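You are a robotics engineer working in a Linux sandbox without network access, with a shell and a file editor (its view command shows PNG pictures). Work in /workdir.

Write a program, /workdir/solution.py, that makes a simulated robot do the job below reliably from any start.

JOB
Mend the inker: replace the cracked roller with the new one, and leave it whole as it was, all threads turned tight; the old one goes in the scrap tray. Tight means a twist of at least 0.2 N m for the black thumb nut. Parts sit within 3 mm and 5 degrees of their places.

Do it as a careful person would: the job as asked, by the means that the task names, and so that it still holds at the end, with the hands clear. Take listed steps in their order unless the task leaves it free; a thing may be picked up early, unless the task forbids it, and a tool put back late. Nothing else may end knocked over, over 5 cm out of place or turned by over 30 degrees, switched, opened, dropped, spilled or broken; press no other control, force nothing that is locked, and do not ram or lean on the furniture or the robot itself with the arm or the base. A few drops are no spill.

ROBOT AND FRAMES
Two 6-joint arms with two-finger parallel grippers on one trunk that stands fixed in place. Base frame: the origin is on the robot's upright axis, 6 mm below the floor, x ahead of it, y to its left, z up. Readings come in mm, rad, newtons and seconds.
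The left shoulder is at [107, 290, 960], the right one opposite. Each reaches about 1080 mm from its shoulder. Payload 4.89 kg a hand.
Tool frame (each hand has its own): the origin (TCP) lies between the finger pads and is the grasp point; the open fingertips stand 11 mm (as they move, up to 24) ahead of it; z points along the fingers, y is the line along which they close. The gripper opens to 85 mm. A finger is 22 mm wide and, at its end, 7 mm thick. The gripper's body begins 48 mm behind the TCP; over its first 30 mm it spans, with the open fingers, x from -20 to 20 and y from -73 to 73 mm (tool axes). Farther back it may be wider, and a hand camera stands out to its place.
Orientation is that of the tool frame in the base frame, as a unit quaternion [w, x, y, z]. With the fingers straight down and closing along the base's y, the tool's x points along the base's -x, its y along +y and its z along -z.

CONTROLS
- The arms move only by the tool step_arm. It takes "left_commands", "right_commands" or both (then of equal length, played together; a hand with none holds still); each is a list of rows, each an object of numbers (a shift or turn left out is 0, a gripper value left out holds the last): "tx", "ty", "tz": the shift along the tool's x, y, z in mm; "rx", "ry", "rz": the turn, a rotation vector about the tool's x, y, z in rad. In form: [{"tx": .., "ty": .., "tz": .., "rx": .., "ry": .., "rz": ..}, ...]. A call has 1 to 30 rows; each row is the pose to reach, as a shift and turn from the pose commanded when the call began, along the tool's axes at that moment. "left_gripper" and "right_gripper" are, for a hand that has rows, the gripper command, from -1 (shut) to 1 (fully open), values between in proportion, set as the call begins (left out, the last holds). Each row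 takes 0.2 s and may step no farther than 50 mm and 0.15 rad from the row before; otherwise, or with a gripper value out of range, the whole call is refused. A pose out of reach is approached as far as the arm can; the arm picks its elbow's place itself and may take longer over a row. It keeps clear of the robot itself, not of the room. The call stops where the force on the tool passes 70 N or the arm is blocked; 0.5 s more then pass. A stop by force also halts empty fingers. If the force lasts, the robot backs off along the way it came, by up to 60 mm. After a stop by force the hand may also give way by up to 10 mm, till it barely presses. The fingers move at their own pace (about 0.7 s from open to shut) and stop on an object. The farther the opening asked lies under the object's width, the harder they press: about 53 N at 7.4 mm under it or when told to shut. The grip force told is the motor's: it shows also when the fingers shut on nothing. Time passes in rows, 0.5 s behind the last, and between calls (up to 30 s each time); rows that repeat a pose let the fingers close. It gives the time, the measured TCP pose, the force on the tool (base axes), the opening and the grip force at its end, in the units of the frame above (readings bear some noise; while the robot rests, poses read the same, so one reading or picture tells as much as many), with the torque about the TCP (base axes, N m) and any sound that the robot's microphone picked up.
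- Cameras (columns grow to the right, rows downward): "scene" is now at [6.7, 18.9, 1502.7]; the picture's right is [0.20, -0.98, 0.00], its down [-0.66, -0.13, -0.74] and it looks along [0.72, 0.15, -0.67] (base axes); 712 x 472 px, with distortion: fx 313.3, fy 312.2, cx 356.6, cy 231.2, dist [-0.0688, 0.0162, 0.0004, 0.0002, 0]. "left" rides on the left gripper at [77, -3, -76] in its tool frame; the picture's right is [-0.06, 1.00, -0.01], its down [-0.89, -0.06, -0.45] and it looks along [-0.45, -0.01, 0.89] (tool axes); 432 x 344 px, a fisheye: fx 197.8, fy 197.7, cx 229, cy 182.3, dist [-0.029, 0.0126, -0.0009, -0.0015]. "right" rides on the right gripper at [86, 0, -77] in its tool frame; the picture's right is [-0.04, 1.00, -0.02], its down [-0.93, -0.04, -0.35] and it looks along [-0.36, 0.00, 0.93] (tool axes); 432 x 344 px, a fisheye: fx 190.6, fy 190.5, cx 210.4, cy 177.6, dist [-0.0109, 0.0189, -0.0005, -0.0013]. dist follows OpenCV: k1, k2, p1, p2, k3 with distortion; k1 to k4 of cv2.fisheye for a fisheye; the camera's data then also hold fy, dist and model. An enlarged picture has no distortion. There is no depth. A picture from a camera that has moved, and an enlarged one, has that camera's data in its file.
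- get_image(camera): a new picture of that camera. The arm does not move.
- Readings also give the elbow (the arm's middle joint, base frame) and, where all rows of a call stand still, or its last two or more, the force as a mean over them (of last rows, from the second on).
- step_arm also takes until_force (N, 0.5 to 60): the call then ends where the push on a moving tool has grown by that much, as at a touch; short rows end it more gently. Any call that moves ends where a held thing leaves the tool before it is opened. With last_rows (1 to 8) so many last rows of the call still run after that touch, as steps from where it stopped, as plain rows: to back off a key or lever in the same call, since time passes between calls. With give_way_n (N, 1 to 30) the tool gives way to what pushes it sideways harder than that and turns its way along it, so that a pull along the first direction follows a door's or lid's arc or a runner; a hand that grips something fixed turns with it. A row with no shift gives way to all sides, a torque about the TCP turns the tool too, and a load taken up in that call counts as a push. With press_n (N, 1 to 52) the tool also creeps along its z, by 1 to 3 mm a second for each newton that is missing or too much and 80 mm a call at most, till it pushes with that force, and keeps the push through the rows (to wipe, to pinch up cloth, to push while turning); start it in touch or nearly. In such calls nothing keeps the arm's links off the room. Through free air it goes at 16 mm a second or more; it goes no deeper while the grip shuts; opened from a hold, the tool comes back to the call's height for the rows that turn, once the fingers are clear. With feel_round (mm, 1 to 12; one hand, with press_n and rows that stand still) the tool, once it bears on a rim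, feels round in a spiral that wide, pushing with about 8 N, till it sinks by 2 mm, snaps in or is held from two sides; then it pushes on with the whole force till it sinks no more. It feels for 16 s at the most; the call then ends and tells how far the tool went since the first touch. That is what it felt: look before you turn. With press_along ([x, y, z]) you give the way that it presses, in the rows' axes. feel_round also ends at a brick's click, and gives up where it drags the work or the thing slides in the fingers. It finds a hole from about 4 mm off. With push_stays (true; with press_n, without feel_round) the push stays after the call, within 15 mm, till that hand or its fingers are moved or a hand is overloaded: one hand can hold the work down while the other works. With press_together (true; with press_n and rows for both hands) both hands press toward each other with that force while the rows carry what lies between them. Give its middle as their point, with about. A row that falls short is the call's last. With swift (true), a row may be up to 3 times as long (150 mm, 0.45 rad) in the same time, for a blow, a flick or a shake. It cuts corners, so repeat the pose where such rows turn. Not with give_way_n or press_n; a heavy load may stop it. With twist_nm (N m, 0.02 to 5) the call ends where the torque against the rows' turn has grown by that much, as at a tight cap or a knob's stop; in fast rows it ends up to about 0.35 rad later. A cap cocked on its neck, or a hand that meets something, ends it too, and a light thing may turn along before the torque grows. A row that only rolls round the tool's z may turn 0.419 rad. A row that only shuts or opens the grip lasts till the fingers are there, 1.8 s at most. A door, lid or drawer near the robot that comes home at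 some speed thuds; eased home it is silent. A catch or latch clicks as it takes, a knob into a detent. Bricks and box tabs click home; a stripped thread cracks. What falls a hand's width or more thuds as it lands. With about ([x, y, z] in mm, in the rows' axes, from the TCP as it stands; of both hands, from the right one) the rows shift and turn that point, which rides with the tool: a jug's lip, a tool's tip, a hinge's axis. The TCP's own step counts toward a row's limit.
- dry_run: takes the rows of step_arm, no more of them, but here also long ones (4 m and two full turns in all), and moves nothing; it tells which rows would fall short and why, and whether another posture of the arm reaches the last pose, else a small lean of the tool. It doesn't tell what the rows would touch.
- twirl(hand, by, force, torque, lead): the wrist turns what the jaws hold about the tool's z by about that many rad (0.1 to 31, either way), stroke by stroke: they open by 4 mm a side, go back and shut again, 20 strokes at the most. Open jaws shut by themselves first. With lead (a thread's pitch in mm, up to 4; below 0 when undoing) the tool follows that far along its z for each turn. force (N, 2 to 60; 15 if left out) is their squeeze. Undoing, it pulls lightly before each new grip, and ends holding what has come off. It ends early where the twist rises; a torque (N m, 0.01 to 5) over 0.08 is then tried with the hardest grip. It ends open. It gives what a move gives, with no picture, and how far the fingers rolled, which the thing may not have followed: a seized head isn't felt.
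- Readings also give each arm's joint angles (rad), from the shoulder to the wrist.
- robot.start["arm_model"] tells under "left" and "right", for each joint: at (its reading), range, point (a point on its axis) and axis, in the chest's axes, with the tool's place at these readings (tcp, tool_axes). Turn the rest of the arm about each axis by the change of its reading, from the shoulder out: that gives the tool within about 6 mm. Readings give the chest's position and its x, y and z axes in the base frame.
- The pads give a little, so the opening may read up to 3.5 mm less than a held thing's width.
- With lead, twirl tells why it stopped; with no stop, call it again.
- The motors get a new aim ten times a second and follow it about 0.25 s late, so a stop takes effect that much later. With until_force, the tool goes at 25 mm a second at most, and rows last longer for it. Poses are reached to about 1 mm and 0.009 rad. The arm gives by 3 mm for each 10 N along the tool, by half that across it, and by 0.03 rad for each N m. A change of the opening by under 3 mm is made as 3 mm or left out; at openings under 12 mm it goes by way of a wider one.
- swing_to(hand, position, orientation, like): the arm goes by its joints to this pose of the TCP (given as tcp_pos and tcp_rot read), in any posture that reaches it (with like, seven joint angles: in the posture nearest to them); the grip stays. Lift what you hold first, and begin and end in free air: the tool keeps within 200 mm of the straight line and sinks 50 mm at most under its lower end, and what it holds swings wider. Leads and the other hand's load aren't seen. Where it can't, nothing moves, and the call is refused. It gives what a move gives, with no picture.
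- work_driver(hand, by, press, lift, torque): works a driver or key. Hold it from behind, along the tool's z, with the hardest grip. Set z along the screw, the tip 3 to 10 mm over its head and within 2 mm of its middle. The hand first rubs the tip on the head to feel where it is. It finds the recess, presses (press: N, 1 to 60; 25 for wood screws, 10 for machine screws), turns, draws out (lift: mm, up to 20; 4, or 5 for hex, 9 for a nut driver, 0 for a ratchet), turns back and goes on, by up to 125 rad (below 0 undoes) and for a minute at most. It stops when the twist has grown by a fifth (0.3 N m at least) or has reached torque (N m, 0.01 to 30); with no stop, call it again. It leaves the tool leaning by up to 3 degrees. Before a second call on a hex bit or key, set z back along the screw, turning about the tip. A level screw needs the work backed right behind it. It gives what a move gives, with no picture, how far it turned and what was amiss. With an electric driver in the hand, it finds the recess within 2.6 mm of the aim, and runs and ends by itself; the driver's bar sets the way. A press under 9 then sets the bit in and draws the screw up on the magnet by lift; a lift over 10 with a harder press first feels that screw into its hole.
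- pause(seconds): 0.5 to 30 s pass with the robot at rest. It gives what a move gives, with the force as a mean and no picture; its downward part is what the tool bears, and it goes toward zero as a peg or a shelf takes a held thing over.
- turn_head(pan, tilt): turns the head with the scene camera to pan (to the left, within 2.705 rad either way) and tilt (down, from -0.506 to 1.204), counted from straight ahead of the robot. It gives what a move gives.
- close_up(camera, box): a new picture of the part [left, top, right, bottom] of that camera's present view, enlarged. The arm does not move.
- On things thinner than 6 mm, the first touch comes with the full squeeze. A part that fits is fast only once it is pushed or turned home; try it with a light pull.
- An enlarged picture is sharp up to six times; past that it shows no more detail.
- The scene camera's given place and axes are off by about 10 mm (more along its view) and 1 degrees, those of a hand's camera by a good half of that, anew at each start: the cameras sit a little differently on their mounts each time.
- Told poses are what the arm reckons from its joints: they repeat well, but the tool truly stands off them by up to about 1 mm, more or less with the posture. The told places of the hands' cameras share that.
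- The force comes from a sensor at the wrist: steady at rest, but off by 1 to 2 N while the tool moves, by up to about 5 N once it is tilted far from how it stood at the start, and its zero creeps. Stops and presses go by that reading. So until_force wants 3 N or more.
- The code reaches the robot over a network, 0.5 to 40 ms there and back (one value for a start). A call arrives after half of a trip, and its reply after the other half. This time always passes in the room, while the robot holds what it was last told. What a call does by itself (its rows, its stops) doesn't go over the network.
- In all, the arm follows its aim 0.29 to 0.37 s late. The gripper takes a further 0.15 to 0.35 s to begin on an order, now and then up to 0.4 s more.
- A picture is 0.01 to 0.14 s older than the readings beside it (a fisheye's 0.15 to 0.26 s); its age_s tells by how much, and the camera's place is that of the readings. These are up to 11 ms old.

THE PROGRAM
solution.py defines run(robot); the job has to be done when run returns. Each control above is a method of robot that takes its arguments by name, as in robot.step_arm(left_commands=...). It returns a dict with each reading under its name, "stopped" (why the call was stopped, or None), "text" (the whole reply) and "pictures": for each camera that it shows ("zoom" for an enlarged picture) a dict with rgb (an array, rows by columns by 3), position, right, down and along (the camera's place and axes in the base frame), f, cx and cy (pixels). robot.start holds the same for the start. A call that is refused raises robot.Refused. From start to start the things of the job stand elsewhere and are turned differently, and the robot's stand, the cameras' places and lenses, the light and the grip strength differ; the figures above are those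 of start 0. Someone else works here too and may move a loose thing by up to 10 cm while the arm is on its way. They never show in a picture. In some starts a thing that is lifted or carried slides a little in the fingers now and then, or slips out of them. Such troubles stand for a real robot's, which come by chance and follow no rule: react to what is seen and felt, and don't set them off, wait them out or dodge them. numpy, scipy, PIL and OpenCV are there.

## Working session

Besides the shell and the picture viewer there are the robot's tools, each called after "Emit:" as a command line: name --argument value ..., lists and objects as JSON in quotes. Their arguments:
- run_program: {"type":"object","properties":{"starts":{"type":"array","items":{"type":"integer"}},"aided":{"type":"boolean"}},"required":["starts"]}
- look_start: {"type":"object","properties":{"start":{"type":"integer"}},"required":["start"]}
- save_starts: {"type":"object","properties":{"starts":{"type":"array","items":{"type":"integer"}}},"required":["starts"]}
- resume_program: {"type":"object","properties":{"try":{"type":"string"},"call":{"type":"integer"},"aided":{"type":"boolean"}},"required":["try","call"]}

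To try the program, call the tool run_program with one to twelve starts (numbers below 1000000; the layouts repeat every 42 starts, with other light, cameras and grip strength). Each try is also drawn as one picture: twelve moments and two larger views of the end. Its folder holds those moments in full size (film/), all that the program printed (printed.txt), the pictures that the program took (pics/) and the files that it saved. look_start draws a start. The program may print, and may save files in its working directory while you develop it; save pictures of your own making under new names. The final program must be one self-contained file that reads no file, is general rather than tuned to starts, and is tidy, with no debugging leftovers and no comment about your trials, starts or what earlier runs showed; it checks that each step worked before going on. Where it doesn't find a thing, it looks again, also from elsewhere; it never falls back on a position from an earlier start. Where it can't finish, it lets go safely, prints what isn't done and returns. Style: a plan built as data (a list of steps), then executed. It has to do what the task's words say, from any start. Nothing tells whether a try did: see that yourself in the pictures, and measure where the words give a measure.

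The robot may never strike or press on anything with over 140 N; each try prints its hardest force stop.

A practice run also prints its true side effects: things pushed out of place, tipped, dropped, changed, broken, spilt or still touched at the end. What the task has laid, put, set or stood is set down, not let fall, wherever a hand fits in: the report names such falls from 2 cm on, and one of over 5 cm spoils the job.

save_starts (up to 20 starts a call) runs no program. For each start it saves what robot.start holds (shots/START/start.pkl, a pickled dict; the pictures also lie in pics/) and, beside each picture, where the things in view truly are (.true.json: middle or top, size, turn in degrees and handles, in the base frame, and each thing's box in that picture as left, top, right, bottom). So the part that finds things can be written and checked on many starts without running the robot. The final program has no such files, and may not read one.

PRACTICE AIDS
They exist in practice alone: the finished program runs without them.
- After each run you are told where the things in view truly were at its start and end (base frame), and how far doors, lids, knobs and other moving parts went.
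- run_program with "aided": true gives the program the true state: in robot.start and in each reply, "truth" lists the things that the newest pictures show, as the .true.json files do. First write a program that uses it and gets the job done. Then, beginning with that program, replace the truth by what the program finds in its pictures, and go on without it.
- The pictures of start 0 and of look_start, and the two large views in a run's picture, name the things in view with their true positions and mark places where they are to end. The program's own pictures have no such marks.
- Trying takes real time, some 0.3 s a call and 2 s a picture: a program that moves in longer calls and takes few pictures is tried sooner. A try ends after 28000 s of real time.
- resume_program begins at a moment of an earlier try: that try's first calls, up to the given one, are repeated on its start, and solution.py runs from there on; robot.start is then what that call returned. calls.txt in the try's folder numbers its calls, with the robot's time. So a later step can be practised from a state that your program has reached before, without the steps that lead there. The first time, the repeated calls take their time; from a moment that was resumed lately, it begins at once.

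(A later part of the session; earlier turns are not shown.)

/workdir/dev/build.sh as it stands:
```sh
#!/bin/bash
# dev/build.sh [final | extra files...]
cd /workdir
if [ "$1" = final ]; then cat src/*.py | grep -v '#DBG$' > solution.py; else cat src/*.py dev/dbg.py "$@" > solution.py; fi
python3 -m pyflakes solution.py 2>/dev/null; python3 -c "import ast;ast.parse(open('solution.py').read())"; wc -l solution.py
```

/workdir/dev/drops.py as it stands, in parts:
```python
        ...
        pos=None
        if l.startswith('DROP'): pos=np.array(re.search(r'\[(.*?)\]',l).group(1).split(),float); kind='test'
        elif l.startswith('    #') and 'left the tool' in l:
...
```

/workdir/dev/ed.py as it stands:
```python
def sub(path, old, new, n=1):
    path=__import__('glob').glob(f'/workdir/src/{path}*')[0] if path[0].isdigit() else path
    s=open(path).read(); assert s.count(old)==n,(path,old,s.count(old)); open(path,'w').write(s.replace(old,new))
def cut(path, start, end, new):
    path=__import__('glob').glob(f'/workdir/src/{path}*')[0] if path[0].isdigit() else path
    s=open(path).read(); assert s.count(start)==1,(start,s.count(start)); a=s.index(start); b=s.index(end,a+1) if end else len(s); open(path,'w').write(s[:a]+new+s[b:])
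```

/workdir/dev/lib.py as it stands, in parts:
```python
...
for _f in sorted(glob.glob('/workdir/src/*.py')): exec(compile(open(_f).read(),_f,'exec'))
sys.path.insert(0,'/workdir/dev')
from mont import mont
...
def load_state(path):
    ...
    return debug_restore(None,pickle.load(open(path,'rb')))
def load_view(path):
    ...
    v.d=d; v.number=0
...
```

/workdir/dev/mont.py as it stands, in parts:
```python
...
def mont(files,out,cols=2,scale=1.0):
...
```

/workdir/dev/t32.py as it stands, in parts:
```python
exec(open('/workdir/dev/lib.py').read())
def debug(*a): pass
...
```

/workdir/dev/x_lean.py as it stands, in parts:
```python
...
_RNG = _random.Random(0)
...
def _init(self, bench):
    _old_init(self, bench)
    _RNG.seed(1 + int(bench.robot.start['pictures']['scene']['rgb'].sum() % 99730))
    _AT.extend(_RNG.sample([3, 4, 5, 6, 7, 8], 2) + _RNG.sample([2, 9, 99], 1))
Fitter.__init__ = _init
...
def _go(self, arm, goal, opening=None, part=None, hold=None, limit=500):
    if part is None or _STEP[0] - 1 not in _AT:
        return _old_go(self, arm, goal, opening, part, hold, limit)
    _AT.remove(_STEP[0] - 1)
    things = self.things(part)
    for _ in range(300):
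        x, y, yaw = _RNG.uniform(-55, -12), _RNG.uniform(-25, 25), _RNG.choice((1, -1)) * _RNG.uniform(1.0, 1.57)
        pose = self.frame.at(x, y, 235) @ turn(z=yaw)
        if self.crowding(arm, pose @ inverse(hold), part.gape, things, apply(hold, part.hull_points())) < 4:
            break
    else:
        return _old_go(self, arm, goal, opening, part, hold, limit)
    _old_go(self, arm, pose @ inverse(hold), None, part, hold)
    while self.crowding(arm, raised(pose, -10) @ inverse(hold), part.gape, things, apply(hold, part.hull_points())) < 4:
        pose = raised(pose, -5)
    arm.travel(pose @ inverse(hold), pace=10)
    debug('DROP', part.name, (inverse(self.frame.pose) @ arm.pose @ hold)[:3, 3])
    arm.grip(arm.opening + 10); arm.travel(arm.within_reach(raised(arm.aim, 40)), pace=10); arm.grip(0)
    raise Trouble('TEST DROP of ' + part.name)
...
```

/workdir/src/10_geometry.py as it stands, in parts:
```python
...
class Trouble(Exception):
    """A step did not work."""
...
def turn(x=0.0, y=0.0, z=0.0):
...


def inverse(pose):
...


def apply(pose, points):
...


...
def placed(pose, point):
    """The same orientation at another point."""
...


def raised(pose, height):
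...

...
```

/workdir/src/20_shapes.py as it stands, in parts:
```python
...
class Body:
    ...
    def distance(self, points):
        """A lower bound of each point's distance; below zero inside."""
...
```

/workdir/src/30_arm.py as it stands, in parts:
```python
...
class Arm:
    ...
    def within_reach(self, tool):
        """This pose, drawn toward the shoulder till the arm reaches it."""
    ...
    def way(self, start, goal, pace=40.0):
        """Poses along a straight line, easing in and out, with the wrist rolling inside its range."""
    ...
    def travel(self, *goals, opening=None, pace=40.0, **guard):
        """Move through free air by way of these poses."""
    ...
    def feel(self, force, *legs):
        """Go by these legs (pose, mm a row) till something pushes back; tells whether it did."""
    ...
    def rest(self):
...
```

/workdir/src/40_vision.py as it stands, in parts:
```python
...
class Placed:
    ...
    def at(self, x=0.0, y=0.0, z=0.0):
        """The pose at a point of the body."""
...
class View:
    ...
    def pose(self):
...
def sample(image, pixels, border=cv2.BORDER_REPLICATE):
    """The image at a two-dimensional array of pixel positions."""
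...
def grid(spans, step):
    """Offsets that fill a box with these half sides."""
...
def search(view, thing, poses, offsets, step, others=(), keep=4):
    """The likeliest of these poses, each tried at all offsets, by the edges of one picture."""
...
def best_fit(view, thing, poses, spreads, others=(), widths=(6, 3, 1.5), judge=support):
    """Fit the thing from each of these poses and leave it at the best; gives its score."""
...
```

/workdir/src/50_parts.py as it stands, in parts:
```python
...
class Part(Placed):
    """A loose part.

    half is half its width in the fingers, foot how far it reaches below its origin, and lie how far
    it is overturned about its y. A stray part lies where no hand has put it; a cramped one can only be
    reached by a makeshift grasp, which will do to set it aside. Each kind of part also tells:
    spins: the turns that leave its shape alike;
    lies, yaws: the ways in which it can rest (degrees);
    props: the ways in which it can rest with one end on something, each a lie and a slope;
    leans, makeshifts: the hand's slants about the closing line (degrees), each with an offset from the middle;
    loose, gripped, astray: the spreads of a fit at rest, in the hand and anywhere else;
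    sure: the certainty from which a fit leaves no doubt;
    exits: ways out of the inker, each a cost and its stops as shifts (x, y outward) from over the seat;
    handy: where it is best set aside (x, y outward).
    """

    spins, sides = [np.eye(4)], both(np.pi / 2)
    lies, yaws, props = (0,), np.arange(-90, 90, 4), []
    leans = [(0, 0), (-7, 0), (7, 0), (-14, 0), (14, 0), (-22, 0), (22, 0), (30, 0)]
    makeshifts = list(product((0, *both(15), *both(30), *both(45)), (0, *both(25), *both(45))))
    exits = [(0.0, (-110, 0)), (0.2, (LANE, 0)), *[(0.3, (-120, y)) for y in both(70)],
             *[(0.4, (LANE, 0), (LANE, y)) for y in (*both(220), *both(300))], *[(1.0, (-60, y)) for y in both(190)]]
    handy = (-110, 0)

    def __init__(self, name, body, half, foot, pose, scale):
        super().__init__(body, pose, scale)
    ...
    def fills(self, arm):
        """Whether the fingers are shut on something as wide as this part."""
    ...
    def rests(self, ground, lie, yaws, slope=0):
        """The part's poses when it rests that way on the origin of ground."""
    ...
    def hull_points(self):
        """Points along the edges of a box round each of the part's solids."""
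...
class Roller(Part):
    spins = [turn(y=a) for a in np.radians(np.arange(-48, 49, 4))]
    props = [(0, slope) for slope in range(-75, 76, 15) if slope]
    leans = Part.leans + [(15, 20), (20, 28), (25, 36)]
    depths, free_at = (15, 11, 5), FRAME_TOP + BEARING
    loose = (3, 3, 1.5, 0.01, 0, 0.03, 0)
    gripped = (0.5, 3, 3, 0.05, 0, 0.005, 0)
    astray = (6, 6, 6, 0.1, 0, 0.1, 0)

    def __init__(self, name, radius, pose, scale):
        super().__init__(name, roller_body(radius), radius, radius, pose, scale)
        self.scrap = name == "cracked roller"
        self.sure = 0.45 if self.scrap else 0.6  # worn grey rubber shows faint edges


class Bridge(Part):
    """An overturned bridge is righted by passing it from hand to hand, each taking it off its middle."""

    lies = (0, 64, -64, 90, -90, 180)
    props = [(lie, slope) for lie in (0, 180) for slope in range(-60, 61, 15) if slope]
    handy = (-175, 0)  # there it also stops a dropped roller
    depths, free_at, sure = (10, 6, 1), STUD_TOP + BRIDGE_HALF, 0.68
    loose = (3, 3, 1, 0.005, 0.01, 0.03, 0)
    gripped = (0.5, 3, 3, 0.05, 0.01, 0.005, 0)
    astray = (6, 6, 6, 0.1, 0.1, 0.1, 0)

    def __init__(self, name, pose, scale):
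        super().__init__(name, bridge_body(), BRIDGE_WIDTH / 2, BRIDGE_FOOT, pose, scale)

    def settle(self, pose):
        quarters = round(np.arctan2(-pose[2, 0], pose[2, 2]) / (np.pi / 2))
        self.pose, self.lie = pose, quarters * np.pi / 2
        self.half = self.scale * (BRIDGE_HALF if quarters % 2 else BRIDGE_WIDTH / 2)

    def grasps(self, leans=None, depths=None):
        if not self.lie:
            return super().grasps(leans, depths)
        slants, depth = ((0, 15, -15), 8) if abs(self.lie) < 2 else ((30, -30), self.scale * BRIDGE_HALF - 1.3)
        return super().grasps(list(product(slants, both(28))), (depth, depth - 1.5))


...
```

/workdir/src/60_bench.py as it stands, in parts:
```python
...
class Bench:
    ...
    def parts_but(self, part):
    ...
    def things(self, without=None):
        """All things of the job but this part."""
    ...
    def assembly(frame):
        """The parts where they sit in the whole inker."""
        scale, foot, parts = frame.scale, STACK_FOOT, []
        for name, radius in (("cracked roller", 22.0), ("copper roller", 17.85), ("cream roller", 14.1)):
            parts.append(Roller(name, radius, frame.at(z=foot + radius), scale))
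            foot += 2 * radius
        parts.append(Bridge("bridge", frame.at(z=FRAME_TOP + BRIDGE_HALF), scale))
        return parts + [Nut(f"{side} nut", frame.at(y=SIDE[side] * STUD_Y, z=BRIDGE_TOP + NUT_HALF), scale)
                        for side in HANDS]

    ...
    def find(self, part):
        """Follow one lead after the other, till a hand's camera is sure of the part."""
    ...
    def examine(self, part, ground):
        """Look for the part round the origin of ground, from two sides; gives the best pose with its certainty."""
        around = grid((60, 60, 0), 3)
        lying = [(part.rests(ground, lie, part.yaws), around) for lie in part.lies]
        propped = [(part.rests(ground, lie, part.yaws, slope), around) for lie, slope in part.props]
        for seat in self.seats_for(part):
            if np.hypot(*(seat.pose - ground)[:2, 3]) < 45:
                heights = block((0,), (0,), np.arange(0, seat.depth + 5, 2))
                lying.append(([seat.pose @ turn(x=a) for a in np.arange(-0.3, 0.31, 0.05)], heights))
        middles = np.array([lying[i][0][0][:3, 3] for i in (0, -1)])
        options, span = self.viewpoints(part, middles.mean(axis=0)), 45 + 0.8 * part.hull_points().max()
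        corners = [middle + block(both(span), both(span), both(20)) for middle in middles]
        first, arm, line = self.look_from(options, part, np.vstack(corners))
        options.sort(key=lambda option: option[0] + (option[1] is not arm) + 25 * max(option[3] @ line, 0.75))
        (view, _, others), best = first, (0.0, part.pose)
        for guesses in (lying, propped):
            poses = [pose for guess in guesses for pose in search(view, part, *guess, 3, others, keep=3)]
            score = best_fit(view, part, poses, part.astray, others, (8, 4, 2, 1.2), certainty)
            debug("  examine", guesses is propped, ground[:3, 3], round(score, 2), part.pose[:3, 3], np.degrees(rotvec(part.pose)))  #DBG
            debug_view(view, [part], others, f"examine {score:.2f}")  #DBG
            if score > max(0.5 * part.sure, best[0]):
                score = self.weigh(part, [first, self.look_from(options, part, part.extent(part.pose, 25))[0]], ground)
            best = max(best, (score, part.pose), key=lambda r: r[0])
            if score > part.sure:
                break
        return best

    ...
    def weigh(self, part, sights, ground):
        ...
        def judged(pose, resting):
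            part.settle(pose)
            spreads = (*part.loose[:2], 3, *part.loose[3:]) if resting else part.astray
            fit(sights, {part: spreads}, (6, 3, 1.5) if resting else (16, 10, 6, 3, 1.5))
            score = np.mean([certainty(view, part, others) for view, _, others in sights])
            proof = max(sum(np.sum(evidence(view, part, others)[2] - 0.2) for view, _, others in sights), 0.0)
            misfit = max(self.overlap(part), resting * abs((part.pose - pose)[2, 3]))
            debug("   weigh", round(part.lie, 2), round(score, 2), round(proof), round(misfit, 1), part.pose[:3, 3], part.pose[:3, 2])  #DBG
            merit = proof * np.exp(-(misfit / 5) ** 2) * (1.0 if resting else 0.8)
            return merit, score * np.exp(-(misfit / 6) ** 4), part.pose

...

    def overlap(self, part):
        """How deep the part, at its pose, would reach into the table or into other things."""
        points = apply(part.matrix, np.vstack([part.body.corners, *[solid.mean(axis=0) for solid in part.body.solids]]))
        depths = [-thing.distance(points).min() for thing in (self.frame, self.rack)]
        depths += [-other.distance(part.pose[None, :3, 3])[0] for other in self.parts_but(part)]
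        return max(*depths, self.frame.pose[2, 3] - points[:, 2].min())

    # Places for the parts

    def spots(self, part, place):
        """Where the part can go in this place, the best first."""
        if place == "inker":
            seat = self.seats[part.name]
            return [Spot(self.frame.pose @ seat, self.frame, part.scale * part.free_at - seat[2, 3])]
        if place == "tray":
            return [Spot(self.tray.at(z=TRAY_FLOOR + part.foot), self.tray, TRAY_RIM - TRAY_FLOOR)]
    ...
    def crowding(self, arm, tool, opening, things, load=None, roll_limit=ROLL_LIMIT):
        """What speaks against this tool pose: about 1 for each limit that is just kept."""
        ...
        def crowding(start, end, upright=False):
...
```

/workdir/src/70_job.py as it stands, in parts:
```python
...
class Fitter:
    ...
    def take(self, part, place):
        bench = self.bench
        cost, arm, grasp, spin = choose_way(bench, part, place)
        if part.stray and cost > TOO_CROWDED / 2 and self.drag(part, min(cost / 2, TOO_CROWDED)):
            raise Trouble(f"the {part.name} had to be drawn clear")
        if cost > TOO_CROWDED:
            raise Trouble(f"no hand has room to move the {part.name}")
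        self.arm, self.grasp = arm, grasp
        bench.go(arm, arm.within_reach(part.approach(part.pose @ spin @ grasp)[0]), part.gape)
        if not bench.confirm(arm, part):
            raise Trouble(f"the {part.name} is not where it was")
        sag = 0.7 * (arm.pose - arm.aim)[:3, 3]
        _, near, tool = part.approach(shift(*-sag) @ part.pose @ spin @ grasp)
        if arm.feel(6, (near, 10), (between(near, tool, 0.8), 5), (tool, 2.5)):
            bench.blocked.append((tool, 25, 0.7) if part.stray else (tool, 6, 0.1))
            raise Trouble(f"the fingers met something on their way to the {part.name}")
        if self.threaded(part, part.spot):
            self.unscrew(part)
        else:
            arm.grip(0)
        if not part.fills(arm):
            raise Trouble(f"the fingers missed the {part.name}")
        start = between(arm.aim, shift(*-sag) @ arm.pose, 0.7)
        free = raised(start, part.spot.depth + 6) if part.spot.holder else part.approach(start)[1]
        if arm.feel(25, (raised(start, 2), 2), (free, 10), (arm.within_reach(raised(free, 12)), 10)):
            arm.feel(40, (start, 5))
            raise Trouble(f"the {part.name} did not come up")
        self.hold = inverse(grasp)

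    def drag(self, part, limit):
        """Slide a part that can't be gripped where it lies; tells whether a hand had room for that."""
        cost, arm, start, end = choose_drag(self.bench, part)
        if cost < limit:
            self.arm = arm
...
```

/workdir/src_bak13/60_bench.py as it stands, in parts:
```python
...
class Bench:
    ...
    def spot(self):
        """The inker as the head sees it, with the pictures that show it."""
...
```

```bash
cd /workdir && python3 - <<'EOF'
import re,glob
fs=[]
for s in (182,183,186,187):
    L=open(f'runs/037_start{s}/log.txt').read().split('\n')
    i=[k for k,l in enumerate(L) if l.startswith('DROP bridge')][0]
    n=0;v=None
    for l in L[i:]:
        if l.startswith('  view'): v=int(l.split()[1])
        if l.startswith('  examine False'):
            fs.append(f'runs/037_start{s}/o{v:03d}.jpg'); n+=1
            if n==2: break
import os
os.system('python3 dev/mont.py /tmp/m.png 4 0.4 '+' '.join(fs))
print(fs)
EOF
```

```text
['runs/037_start182/o069.jpg', 'runs/037_start182/o071.jpg', 'runs/037_start183/o027.jpg', 'runs/037_start183/o030.jpg', 'runs/037_start186/o040.jpg', 'runs/037_start186/o045.jpg', 'runs/037_start187/o027.jpg', 'runs/037_start187/o028.jpg']
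```

View /tmp/m.png

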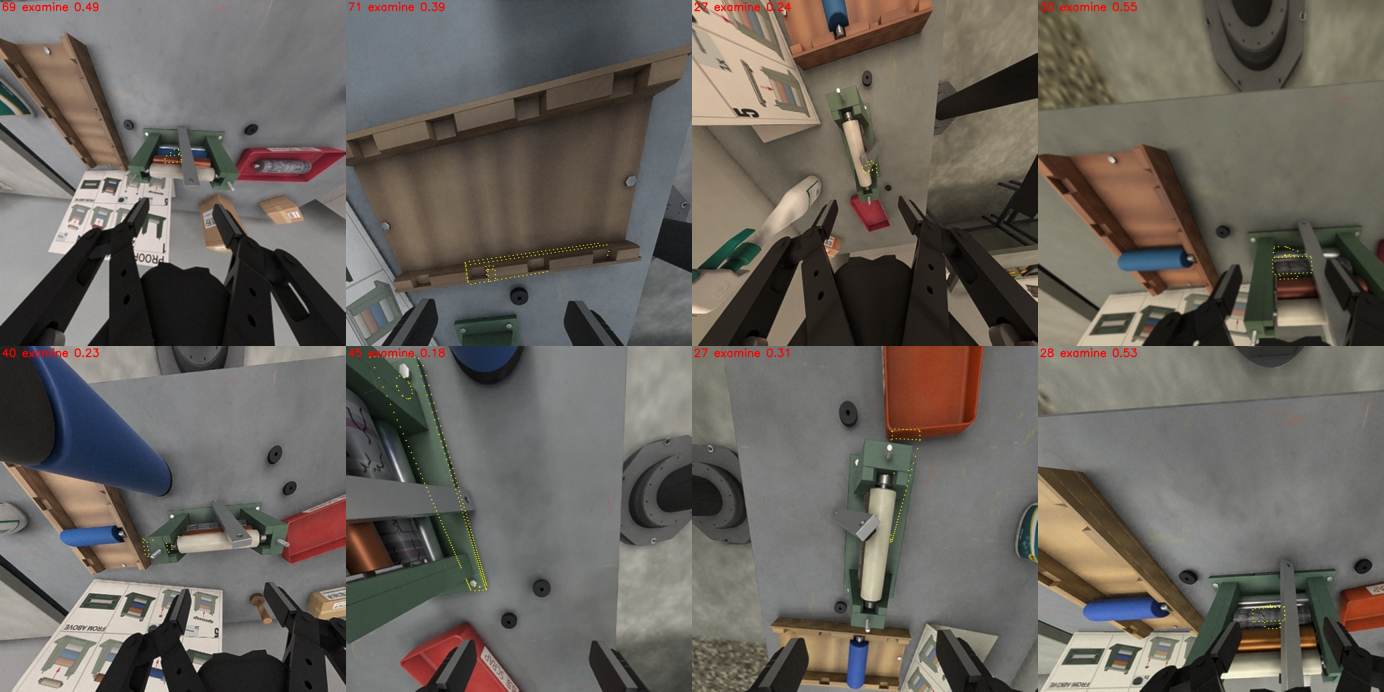

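```bash
cd /workdir && cat > /tmp/e.py <<'EOF'
import sys; sys.path.insert(0,'/workdir/dev')
from ed import *
sub('50','for slope in range(-60, 61, 15) if slope]','for slope in range(-75, 76, 15) if slope]')
sub('60','''        for guesses in (lying, propped):
            poses = [pose for guess in guesses for pose in search(view, part, *guess, 3, others, keep=3)]
''','''        for guesses, hiding, leeway in ((lying, others, np.inf), (propped, (), 12)):
            poses = [pose for guess in guesses for pose in search(view, part, *guess, 3, hiding, keep=3)
                     if self.overlap(part, pose) < leeway]
''')
sub('60','max(self.overlap(part), resting','max(self.overlap(part, part.pose), resting')
cut('60','    def overlap(self, part):','    # Places for the parts','''    def overlap(self, part, pose):
        """How deep the part would reach into the table or into other things. A loose part may have given way."""
        inside = [solid - (solid - solid.mean(axis=0)) * [0, share, 0]
                  for solid in part.body.solids for share in (0, 0.35, 0.7, 1)]
        points = apply(pose, part.scale * np.vstack([np.zeros(3), *inside]))
        depths = [-thing.distance(points).min() for thing in (self.frame, self.rack)]
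        depths += [-other.distance(points if other.spot.holder else points[:1]).min() for other in self.parts_but(part)]
        return max(*depths, self.frame.pose[2, 3] - points[:, 2].min())

''')
sub('70','''        if arm.feel(25, (raised(start, 2), 2), (free, 10), (arm.within_reach(raised(free, 12)), 10)):
            arm.feel(40, (start, 5))
            raise Trouble(f"the {part.name} did not come up")
''','''        try:
            if arm.feel(25, (raised(start, 2), 2), (free, 10), (arm.within_reach(raised(free, 12)), 10)):
                raise Trouble(f"the {part.name} did not come up")
        except Trouble:
            arm.rest()
            if part.fills(arm):
                arm.feel(25, (start, 5))
            raise
''')
EOF
python3 /tmp/e.py && cat > dev/t40.py <<'EOF'
exec(open('/workdir/dev/lib.py').read())
import re,time
def debug(*a): pass
for s,name in ((182,'bridge'),(183,'bridge'),(186,'bridge'),(187,'bridge'),(180,'copper roller')):
    r=f'/workdir/runs/037_start{s}'
    L=open(r+'/log.txt').read().split('\n')
    i=[k for k,l in enumerate(L) if l.startswith('DROP '+name)][0]
    call=[l for l in L[i:] if l.startswith('MISHAP')][0].split()[1]
    b=load_state(f'{r}/m{call}.pkl'); n=0
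    print(s,[l[l.find('truth'):] for l in L[i:] if 'truth' in l][0])
    for l in L[i:]:
        if l.startswith('  view'): v=int(l.split()[1])
        if l.startswith('  found'): break
        if l.startswith('  examine False'):
            g=np.array(re.search(r'\[(.*?)\]',l).group(1).split(),float)
            view=load_view(f'{r}/v{v:03d}.pkl'); part=copy(b.parts[name]); others=view.fingers+b.things(part)
            ground=placed(b.frame.pose,g); t=time.time()
            allp=[p for lie,slope in part.props for p in search(view,part,part.rests(ground,lie,part.yaws,slope),grid((60,60,0),3),3,(),keep=3)]
            poses=[p for p in allp if b.overlap(part,p)<12]
            sc=best_fit(view,part,poses,part.astray,others,(8,4,2,1.2),certainty)
            print('  ',v,g.round(),len(allp),len(poses),round(sc,2),part.pose[:3,3].round(),'slope',np.degrees(np.arcsin(part.pose[2,1])).round(),'ov',round(b.overlap(part,part.pose),1),'t',round(time.time()-t))
            n+=1
            if n==2: break
EOF
timeout 550 python3 dev/t40.py; sync
```

```text
182 truth [736.0, 140.0, 844.0] yaw 126.0 tilt 74
   69 [732. 132. 751.] 60 37 0.59 [732. 112. 849.] slope 74.0 ov 12.4 t 24
   71 [ 780. -161.  751.] 60 60 0.39 [ 717. -105.  784.] slope -15.0 ov 6.0 t 31
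183 truth [768.0, 33.0, 832.0] yaw 91.0 tilt 73
   27 [776.  30. 745.] 60 52 0.38 [766.  35. 836.] slope -75.0 ov -3.1 t 21
   30 [679.  -9. 745.] 60 60 0.6 [742. -15. 827.] slope -59.0 ov 12.2 t 29
186 truth [777.0, -86.0, 829.0] yaw -73.0 tilt 74
   40 [781. -93. 740.] 60 20 0.3 [778. -83. 832.] slope 73.0 ov 4.3 t 24
   45 [692.  -3. 740.] 60 60 0.21 [715. -16. 831.] slope -76.0 ov -1.5 t 31
187 truth [769.0, -124.0, 840.0] yaw 258.0 tilt 75
   27 [ 790. -130.  743.] 60 42 0.35 [ 841. -123.  821.] slope 43.0 ov 10.0 t 24
   28 [ 722. -122.  743.] 60 50 0.59 [782. -96. 844.] slope 77.0 ov 4.8 t 22
180 truth [745.0, 26.0, 798.0] yaw 77.0 tilt 51
   46 [746.  28. 738.] 30 18 0.7 [746.  26. 799.] slope -49.0 ov -0.6 t 11
```

```bash
cd /workdir && cat > /tmp/e.py <<'EOF'
import sys; sys.path.insert(0,'/workdir/dev')
from ed import *
sub('50','''    props = [(lie, slope) for lie in (0, 180) for slope in range(-75, 76, 15) if slope]
''','')
sub('50','''    props = [(0, slope) for slope in range(-75, 76, 15) if slope]
''','''    slopes = [slope for slope in range(-75, 76, 15) if slope]
''')
sub('50','''    props: the ways in which it can rest with one end on something, each a lie and a slope;
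''','')
sub('50','''    lies, yaws: the ways in which it can rest (degrees);
''','''    lies, yaws, slopes: the ways in which it can rest (degrees), the last with one end propped on something;
''')
sub('50','lies, yaws, props = (0,), np.arange(-90, 90, 4), []','lies, yaws, slopes = (0,), np.arange(-90, 90, 4), ()')
sub('60','part.rests(ground, lie, part.yaws, slope), around) for lie, slope in part.props]','part.rests(ground, 0, part.yaws, slope), around) for slope in part.slopes]')
EOF
python3 /tmp/e.py && cat > dev/t41.py <<'EOF'
exec(open('/workdir/dev/lib.py').read())
import re,time
def debug(*a): pass
jobs=[]
for r in sorted(glob.glob('/workdir/runs/0[23]*_start*')):
    if int(r.split('/')[-1][:3])<24 or not os.path.exists(r+'/log.txt'): continue
    L=open(r+'/log.txt').read().split('\n'); cur=[]
    for l in L:
        if l.startswith('STEP'): name=' '.join(l.split()[2:4]); cur=[]
        if l.startswith('MISHAP'): call=l.split()[1]; cur=[]; first=True
        if l.startswith('  view'): v=int(l.split()[1])
        if l.startswith('  examine') and 'True' not in l and 'roller' in name:
            cur.append((r,call,name,v,np.array(re.search(r'\[(.*?)\]',l).group(1).split(),float),l.split(']')[1].split()[0]))
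        if l.startswith('  found'):
            if name in l: jobs+=cur[:-1][:3]
            cur=[]
print(len(jobs))
k=int(sys.argv[1])
for r,call,name,v,g,old in jobs[k::2]:
    try: b=load_state(f'{r}/m{call}.pkl')
    except Exception as e: print('skip',r); continue
    view=load_view(f'{r}/v{v:03d}.pkl'); part=copy(b.parts[name]); others=view.fingers+b.things(part)
    ground=placed(b.frame.pose,g)
    allp=[p for slope in part.slopes for p in search(view,part,part.rests(ground,0,part.yaws,slope),grid((60,60,0),3),3,(),keep=3)]
    poses=[p for p in allp if b.overlap(part,p)<12]
    sc=best_fit(view,part,poses,part.astray,others,(8,4,2,1.2),certainty)
    print(r[-12:],name,v,'level',old,'propped',round(sc,2),apply(inverse(b.frame.pose),part.pose[:3,3]).round(),'slope',np.degrees(np.arcsin(part.pose[2,1])).round(),flush=True)
EOF
(OMP_NUM_THREADS=1 timeout 500 python3 dev/t41.py 0 > /tmp/a0 2>&1 &  OMP_NUM_THREADS=1 timeout 500 python3 dev/t41.py 1 > /tmp/a1 2>&1; wait); cat /tmp/a0 /tmp/a1; sync
```

```text
25
skip /workdir/runs/026_start110
skip /workdir/runs/026_start110
skip /workdir/runs/026_start110
skip /workdir/runs/026_start110
skip /workdir/runs/026_start111
skip /workdir/runs/026_start111
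skip /workdir/runs/027_start110
skip /workdir/runs/027_start114
skip /workdir/runs/027_start120
skip /workdir/runs/027_start121
033_start201 cracked roller 63 level 0.25 propped 0.41 [ 32. 302.  41.] slope 18.0
037_start181 cracked roller 38 level 0.2 propped 0.29 [-150.   46.   51.] slope -38.0
037_start182 cream roller 29 level 0.44 propped 0.45 [ 13.  -4. 206.] slope -30.0
25
skip /workdir/runs/026_start110
skip /workdir/runs/026_start110
skip /workdir/runs/026_start110
skip /workdir/runs/026_start110
skip /workdir/runs/026_start111
skip /workdir/runs/027_start110
skip /workdir/runs/027_start114
skip /workdir/runs/027_start114
skip /workdir/runs/027_start121
skip /workdir/runs/027_start121
037_start181 cracked roller 36 level 0.14 propped 0.33 [-113.   46.   65.] slope -43.0
037_start181 cracked roller 40 level 0.1 propped 0.35 [-132. -311.   46.] slope 14.0
```

```bash
cd /workdir && for s in 181 182; do echo == $s; awk '/^DROP/{d++} d==1' runs/037_start$s/log.txt | awk '/^  found/{print; exit} /^  examine/{print; n=0} /^   weigh/{if(n++==0)print}' | sed 's/  */ /g' | cut -c1-130; done; python3 - <<'EOF' 2>&1 | tail -3
exec(open('/workdir/dev/lib.py').read())
print(glob.glob('/workdir/runs/027_start121/m*.pkl'))
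load_state(glob.glob('/workdir/runs/027_start121/m*.pkl')[0])
EOF
```

```text
== 181
 examine False [690.05 194.99 735.9 ] 0.14 [735.93 160.79 753.1 ] [1.91 0.01 2.95]
 examine True [690.05 194.99 735.9 ] 0.33 [650.52 188.47 797.15] [-35.43 -30.35 80.97]
 weigh 0.0 0.22 15 0.0 [651.62 188.61 796.25] [-0.64 0.08 0.76]
 examine False [548.86 156.77 735.9 ] 0.2 [586.8 154. 757.2] [-1.3 -0.23 16.49]
 examine True [548.86 156.77 735.9 ] 0.28 [613.71 182.16 782.92] [-33.35 -24.75 74.73]
 weigh 0.0 0.23 19 11.9 [617.24 184.94 777.2 ] [-0.6 0.15 0.78]
 examine False [ 635.37 -164.08 735.9 ] 0.1 [ 691.4 -169.22 761.61] [ 6.39 0.57 13.21]
 examine True [ 635.37 -164.08 735.9 ] 0.33 [ 688.41 -168.12 787.19] [22.52 4.99 14.64]
 weigh 0.0 0.17 25 5.6 [ 686.6 -171.47 788.62] [ 0.16 -0.47 0.87]
 examine False [549.06 209.39 735.9 ] 0.25 [583.78 165.07 757.12] [-3.7 -0.52 16.38]
 weigh 0.0 0.2 46 2.9 [583.83 165.51 751.11] [-0. 0. 1.]
 examine True [549.06 209.39 735.9 ] 0.24 [608.38 148.53 790.49] [40.88 8.05 23.12]
 weigh 0.0 0.17 9 1.9 [608.65 148.62 788.87] [ 0.26 -0.61 0.75]
 examine False [627.51 180.79 735.9 ] 0.45 [657.01 194.62 760.79] [-2.21 -2.17 93.73]
 weigh 0.0 0.5 99 0.0 [657.95 194.85 762.23] [-0.12 -0.01 0.99]
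 found cracked roller 0.5 [657.95 194.85 762.23] [-5.45 -5.62 93.32] 0.0 0.0 truth [658.0, 195.0, 763.0] yaw -87.0 tilt 117
== 182
 examine False [767.4 140.78 911.58] 0.44 [770.39 138.31 896.62] [-15.84 -2.03 10.6 ]
 weigh 0.0 0.32 37 4.6 [771.72 133.24 884.8 ] [-0.06 0.28 0.96]
 examine True [767.4 140.78 911.58] 0.45 [783.27 136.55 941.26] [-13.87 -0.25 9.77]
 weigh 0.0 0.26 47 0.0 [782.58 137.3 944.73] [-0.03 0.24 0.97]
 examine False [632.12 34.25 751.38] 0.71 [640.81 33.94 761.12] [ 0.27 -0.02 -4.92]
 weigh 0.0 0.71 144 0.4 [640.37 33.34 761.66] [-0. -0.01 1. ]
 found cream roller 0.68 [640.27 33.33 761.78] [ 0.14 -0.01 -5.04] 0.0 0.0 truth [641.0, 34.0, 762.0] yaw 175.0 tilt 129
['/workdir/runs/027_start121/m369.pkl', '/workdir/runs/027_start121/m358.pkl', '/workdir/runs/027_start121/m367.pkl']
```

```bash
cd /workdir && cat > /tmp/e.py <<'EOF'
import sys; sys.path.insert(0,'/workdir/dev')
from ed import *
p='/workdir/dev/x_lean.py'
sub(p,"_AT.extend(_RNG.sample([3, 4, 5, 6, 7, 8], 2) + _RNG.sample([2, 9, 99], 1))","_AT.extend([5] + _RNG.sample([6, 7, 8], 2))")
sub(p,'''        x, y, yaw = _RNG.uniform(-55, -12), _RNG.uniform(-25, 25), _RNG.choice((1, -1)) * _RNG.uniform(1.0, 1.57)
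        pose = self.frame.at(x, y, 235) @ turn(z=yaw)
        if self.crowding(arm, pose @ inverse(hold), part.gape, things, apply(hold, part.hull_points())) < 4:
''','''        x, y, yaw = _RNG.uniform(-62, -42), _RNG.uniform(-25, 25), _RNG.choice((1, -1)) * _RNG.uniform(1.1, 1.57)
        spin = min(part.spins, key=lambda s: (s @ inverse(hold))[2, 2])
        pose = self.frame.at(x, y, 235) @ turn(y=-_RNG.uniform(0.4, 0.85)) @ turn(z=yaw) @ spin
        if max(self.crowding(arm, raised(pose, z) @ inverse(hold), part.gape, things, apply(hold, part.hull_points())) for z in (0, -40, -70)) < 4:
''')
sub(p,"arm.travel(pose @ inverse(hold), pace=10)","arm.feel(5, (pose @ inverse(hold), 10))")
EOF
python3 /tmp/e.py && dev/build.sh dev/x_lean.py; sync
```

```text
2261 solution.py
```

Emit:
run_program --starts '[235,188,189,190,191,192,193,194]' --aided true

```text
start 235: the program ran to its end; ended at 1501 s after 606 calls; force stops 0; side effects: none; picture: runs/038_start235/film.png
truly, at the start (base frame, mm): cream rider roller middle [810.0, -17.0, 892.0], turned -76.0 degrees; copper roller middle [810.0, -17.0, 859.0], turned -76.0 degrees; new roller middle [868.0, -311.0, 778.0], turned -76.0 degrees; aluminium bridge middle [810.0, -17.0, 912.0], turned -76.0 degrees; black thumb nut middle [788.0, 74.0, 930.0], turned -76.0 degrees; black thumb nut middle [832.0, -107.0, 930.0], turned -76.0 degrees; cracked roller middle [810.0, -17.0, 818.0], turned -76.0 degrees; scrap tray inside top [787.0, 297.0, 745.0], turned -63.0 degrees
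truly, at the end (base frame, mm): cream rider roller middle [809.0, -17.0, 892.0], turned 104.0 degrees; copper roller middle [809.0, -17.0, 859.0], turned -76.0 degrees; new roller middle [811.0, -17.0, 818.0], turned -76.0 degrees; aluminium bridge middle [810.0, -17.0, 912.0], turned -76.0 degrees; black thumb nut middle [788.0, 74.0, 930.0], turned 84.0 degrees; black thumb nut middle [832.0, -107.0, 930.0], turned 104.0 degrees; cracked roller middle [786.0, 295.0, 768.0], turned -63.0 degrees; scrap tray inside top [787.0, 297.0, 745.0], turned -63.0 degrees
Mishap: TEST DROP of cracked roller.
Mishap: the cracked roller is not to be found.
Mishap: TEST DROP of copper roller.
Mishap: TEST DROP of cream roller.
The inker is mended.

start 188: the program ran to its end; ended at 2090 s after 709 calls; force stops 0; side effects: none; picture: runs/038_start188/film.png
truly, at the start (base frame, mm): cream rider roller middle [793.0, 50.0, 893.0], turned -91.0 degrees; copper roller middle [793.0, 50.0, 862.0], turned -91.0 degrees; new roller middle [779.0, -250.0, 785.0], turned -91.0 degrees; aluminium bridge middle [793.0, 50.0, 912.0], turned -91.0 degrees; black thumb nut middle [794.0, 139.0, 930.0], turned -91.0 degrees; black thumb nut middle [791.0, -39.0, 930.0], turned -91.0 degrees; cracked roller middle [793.0, 50.0, 823.0], turned -91.0 degrees; scrap tray inside top [842.0, 358.0, 753.0], turned -108.0 degrees; leather ink dabber middle [621.0, 202.0, 799.0], turned 124.0 degrees
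truly, at the end (base frame, mm): cream rider roller middle [793.0, 49.0, 893.0], turned -91.0 degrees; copper roller middle [792.0, 50.0, 862.0], turned -91.0 degrees; new roller middle [793.0, 50.0, 822.0], turned -91.0 degrees; aluminium bridge middle [608.0, -33.0, 761.0], turned -179.0 degrees; black thumb nut middle [723.0, 366.0, 756.0], turned -152.0 degrees; black thumb nut middle [732.0, -116.0, 756.0], turned 133.0 degrees; cracked roller middle [841.0, 361.0, 775.0], turned -108.0 degrees; scrap tray inside top [843.0, 358.0, 753.0], turned -108.0 degrees
Mishap: the right arm stopped in row 26 (right hand): the held thing left the tool; the commanded pose is now the measured one.
Mishap: TEST DROP of cracked roller.
Mishap: the left arm stopped in row 22 (left hand): the held thing left the tool; the commanded pose is now the measured one.
Mishap: TEST DROP of new roller.
Mishap: TEST DROP of cream roller.
Mishap: the other hand missed the bridge.
Mishap: the other hand missed the bridge.
Mishap: the other hand missed the bridge.
Mishap: the other hand missed the bridge.
Mishap: the other hand missed the bridge.
Mishap: the other hand missed the bridge.
Mishap: the other hand missed the bridge.
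Mishap: the other hand missed the bridge.
Stopped: the bridge could not be moved. Not done: bridge to inker; left nut to inker; right nut to inker

start 189: the program ran to its end; ended at 1440 s after 609 calls; force stops 0; side effects: none; picture: runs/038_start189/film.png
truly, at the start (base frame, mm): cream rider roller middle [809.0, -4.0, 897.0], turned -87.0 degrees; copper roller middle [809.0, -4.0, 864.0], turned -87.0 degrees; new roller middle [812.0, -304.0, 784.0], turned -87.0 degrees; aluminium bridge middle [809.0, -4.0, 917.0], turned -87.0 degrees; black thumb nut middle [804.0, 88.0, 935.0], turned -87.0 degrees; black thumb nut middle [814.0, -96.0, 935.0], turned -87.0 degrees; cracked roller middle [809.0, -4.0, 823.0], turned -87.0 degrees; scrap tray inside top [824.0, 294.0, 751.0], turned -95.0 degrees
truly, at the end (base frame, mm): cream rider roller middle [808.0, -3.0, 897.0], turned -87.0 degrees; copper roller middle [810.0, -3.0, 864.0], turned -87.0 degrees; new roller middle [810.0, -3.0, 823.0], turned -87.0 degrees; aluminium bridge middle [809.0, -3.0, 917.0], turned -87.0 degrees; black thumb nut middle [804.0, 88.0, 935.0], turned 29.0 degrees; black thumb nut middle [814.0, -96.0, 935.0], turned -21.0 degrees; cracked roller middle [827.0, 293.0, 774.0], turned -95.0 degrees; scrap tray inside top [824.0, 294.0, 751.0], turned -95.0 degrees
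Mishap: TEST DROP of cracked roller.
Mishap: TEST DROP of new roller.
Mishap: TEST DROP of copper roller.
The inker is mended.

start 190: the program ran to its end; ended at 1345 s after 591 calls; force stops 0; side effects: none; picture: runs/038_start190/film.png
truly, at the start (base frame, mm): cream rider roller middle [774.0, 236.0, 874.0], turned -76.0 degrees; copper roller middle [774.0, 236.0, 843.0], turned -76.0 degrees; new roller middle [829.0, -59.0, 768.0], turned -76.0 degrees; aluminium bridge middle [774.0, 236.0, 893.0], turned -76.0 degrees; black thumb nut middle [753.0, 320.0, 910.0], turned -76.0 degrees; black thumb nut middle [795.0, 152.0, 910.0], turned -76.0 degrees; cracked roller middle [774.0, 236.0, 805.0], turned -76.0 degrees; scrap tray inside top [725.0, 539.0, 738.0], turned -94.0 degrees
truly, at the end (base frame, mm): cream rider roller middle [773.0, 236.0, 874.0], turned -76.0 degrees; copper roller middle [775.0, 235.0, 843.0], turned -76.0 degrees; new roller middle [774.0, 236.0, 805.0], turned -76.0 degrees; aluminium bridge middle [774.0, 235.0, 893.0], turned -76.0 degrees; black thumb nut middle [753.0, 320.0, 910.0], turned 10.0 degrees; black thumb nut middle [795.0, 152.0, 910.0], turned 67.0 degrees; cracked roller middle [726.0, 539.0, 759.0], turned -95.0 degrees; scrap tray inside top [725.0, 539.0, 738.0], turned -94.0 degrees
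Mishap: TEST DROP of cracked roller.
Mishap: TEST DROP of copper roller.
Mishap: TEST DROP of cream roller.
The inker is mended.

start 191: the program ran to its end; ended at 1535 s after 659 calls; force stops 0; side effects: none; picture: runs/038_start191/film.png
truly, at the start (base frame, mm): cream rider roller middle [799.0, 131.0, 895.0], turned -83.0 degrees; copper roller middle [799.0, 131.0, 861.0], turned -83.0 degrees; new roller middle [823.0, -168.0, 777.0], turned -83.0 degrees; aluminium bridge middle [799.0, 131.0, 915.0], turned -83.0 degrees; black thumb nut middle [788.0, 227.0, 934.0], turned -83.0 degrees; black thumb nut middle [810.0, 36.0, 934.0], turned -83.0 degrees; cracked roller middle [799.0, 131.0, 818.0], turned -83.0 degrees; scrap tray inside top [823.0, 425.0, 743.0], turned -100.0 degrees
truly, at the end (base frame, mm): cream rider roller middle [800.0, 131.0, 894.0], turned -83.0 degrees; copper roller middle [798.0, 132.0, 860.0], turned -83.0 degrees; new roller middle [800.0, 132.0, 818.0], turned -83.0 degrees; aluminium bridge middle [799.0, 132.0, 915.0], turned -83.0 degrees; black thumb nut middle [788.0, 227.0, 934.0], turned -177.0 degrees; black thumb nut middle [810.0, 36.0, 934.0], turned 173.0 degrees; cracked roller middle [820.0, 425.0, 766.0], turned -100.0 degrees; scrap tray inside top [823.0, 425.0, 743.0], turned -100.0 degrees
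Mishap: TEST DROP of cracked roller.
Mishap: TEST DROP of copper roller.
Mishap: TEST DROP of cream roller.
Mishap: the bridge is not where it was.
Mishap: the right nut is not where it was.
The inker is mended.

start 192: the program ran to its end; ended at 3162 s after 940 calls; force stops 0; side effects: iu bridge on the floor; picture: runs/038_start192/film.png
truly, at the start (base frame, mm): cream rider roller middle [794.0, -23.0, 893.0], turned -85.0 degrees; copper roller middle [794.0, -23.0, 859.0], turned -85.0 degrees; new roller middle [808.0, -323.0, 778.0], turned -85.0 degrees; aluminium bridge middle [794.0, -23.0, 913.0], turned -85.0 degrees; black thumb nut middle [786.0, 70.0, 931.0], turned -85.0 degrees; black thumb nut middle [802.0, -116.0, 931.0], turned -85.0 degrees; cracked roller middle [794.0, -23.0, 818.0], turned -85.0 degrees; scrap tray inside top [787.0, 267.0, 745.0], turned -101.0 degrees
truly, at the end (base frame, mm): cream rider roller middle [795.0, -22.0, 892.0], turned -85.0 degrees; copper roller middle [795.0, -23.0, 859.0], turned -85.0 degrees; new roller middle [794.0, -22.0, 818.0], turned -85.0 degrees; aluminium bridge middle [556.0, -49.0, 11.0], turned -7.0 degrees; black thumb nut middle [663.0, 117.0, 749.0], turned 154.0 degrees; black thumb nut middle [630.0, -187.0, 749.0], turned -101.0 degrees; cracked roller middle [786.0, 269.0, 768.0], turned -101.0 degrees; scrap tray inside top [787.0, 267.0, 745.0], turned -101.0 degrees
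Mishap: TEST DROP of cracked roller.
Mishap: TEST DROP of copper roller.
Mishap: TEST DROP of cream roller.
Mishap: the bridge is not where it was.
Mishap: the bridge is not to be found.
Mishap: the bridge is not to be found.
Mishap: the bridge is not to be found.
Mishap: the bridge is not to be found.
Mishap: the bridge is not to be found.
Mishap: the bridge is not to be found.
Mishap: the bridge is not to be found.
Stopped: the bridge could not be moved. Not done: bridge to inker; left nut to inker; right nut to inker

start 193: the program ran to its end; ended at 3207 s after 943 calls; force stops 0; side effects: iu bridge on the floor; picture: runs/038_start193/film.png
truly, at the start (base frame, mm): cream rider roller middle [810.0, -17.0, 892.0], turned -76.0 degrees; copper roller middle [810.0, -17.0, 859.0], turned -76.0 degrees; new roller middle [868.0, -311.0, 778.0], turned -76.0 degrees; aluminium bridge middle [810.0, -17.0, 912.0], turned -76.0 degrees; black thumb nut middle [788.0, 74.0, 930.0], turned -76.0 degrees; black thumb nut middle [832.0, -107.0, 930.0], turned -76.0 degrees; cracked roller middle [810.0, -17.0, 818.0], turned -76.0 degrees; scrap tray inside top [787.0, 297.0, 745.0], turned -63.0 degrees
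truly, at the end (base frame, mm): cream rider roller middle [809.0, -17.0, 892.0], turned -77.0 degrees; copper roller middle [809.0, -17.0, 859.0], turned -77.0 degrees; new roller middle [811.0, -17.0, 818.0], turned -76.0 degrees; aluminium bridge middle [443.0, -77.0, 12.0], turned 130.0 degrees; black thumb nut middle [710.0, 144.0, 749.0], turned 152.0 degrees; black thumb nut middle [791.0, -190.0, 749.0], turned 151.0 degrees; cracked roller middle [790.0, 296.0, 768.0], turned -62.0 degrees; scrap tray inside top [787.0, 297.0, 745.0], turned -63.0 degrees
Mishap: TEST DROP of cracked roller.
Mishap: TEST DROP of new roller.
Mishap: TEST DROP of copper roller.
Mishap: the bridge is not where it was.
Mishap: the bridge is not to be found.
Mishap: the bridge is not to be found.
Mishap: the bridge is not to be found.
Mishap: no hand has room to move the bridge.
Mishap: the bridge is not to be found.
Mishap: no hand has room to move the bridge.
Mishap: the bridge is not to be found.
Stopped: the bridge could not be moved. Not done: bridge to inker; left nut to inker; right nut to inker

start 194: the program ran to its end; ended at 1143 s after 559 calls; force stops 0; side effects: none; picture: runs/038_start194/film.png
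truly, at the start (base frame, mm): cream rider roller middle [778.0, -261.0, 889.0], turned -102.0 degrees; copper roller middle [778.0, -261.0, 856.0], turned -102.0 degrees; new roller middle [706.0, -552.0, 776.0], turned -102.0 degrees; aluminium bridge middle [778.0, -261.0, 909.0], turned -102.0 degrees; black thumb nut middle [797.0, -171.0, 927.0], turned -102.0 degrees; black thumb nut middle [759.0, -351.0, 927.0], turned -102.0 degrees; cracked roller middle [778.0, -261.0, 816.0], turned -102.0 degrees; scrap tray inside top [857.0, 32.0, 743.0], turned -106.0 degrees; tall can with yellow ink middle [624.0, -291.0, 815.0], turned 39.0 degrees
truly, at the end (base frame, mm): cream rider roller middle [777.0, -260.0, 889.0], turned -102.0 degrees; copper roller middle [778.0, -261.0, 856.0], turned -102.0 degrees; new roller middle [778.0, -261.0, 815.0], turned -102.0 degrees; aluminium bridge middle [778.0, -261.0, 909.0], turned -102.0 degrees; black thumb nut middle [797.0, -171.0, 927.0], turned -102.0 degrees; black thumb nut middle [759.0, -351.0, 927.0], turned 88.0 degrees; cracked roller middle [860.0, 30.0, 766.0], turned -106.0 degrees; scrap tray inside top [858.0, 33.0, 743.0], turned -106.0 degrees
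The inker is mended.
```

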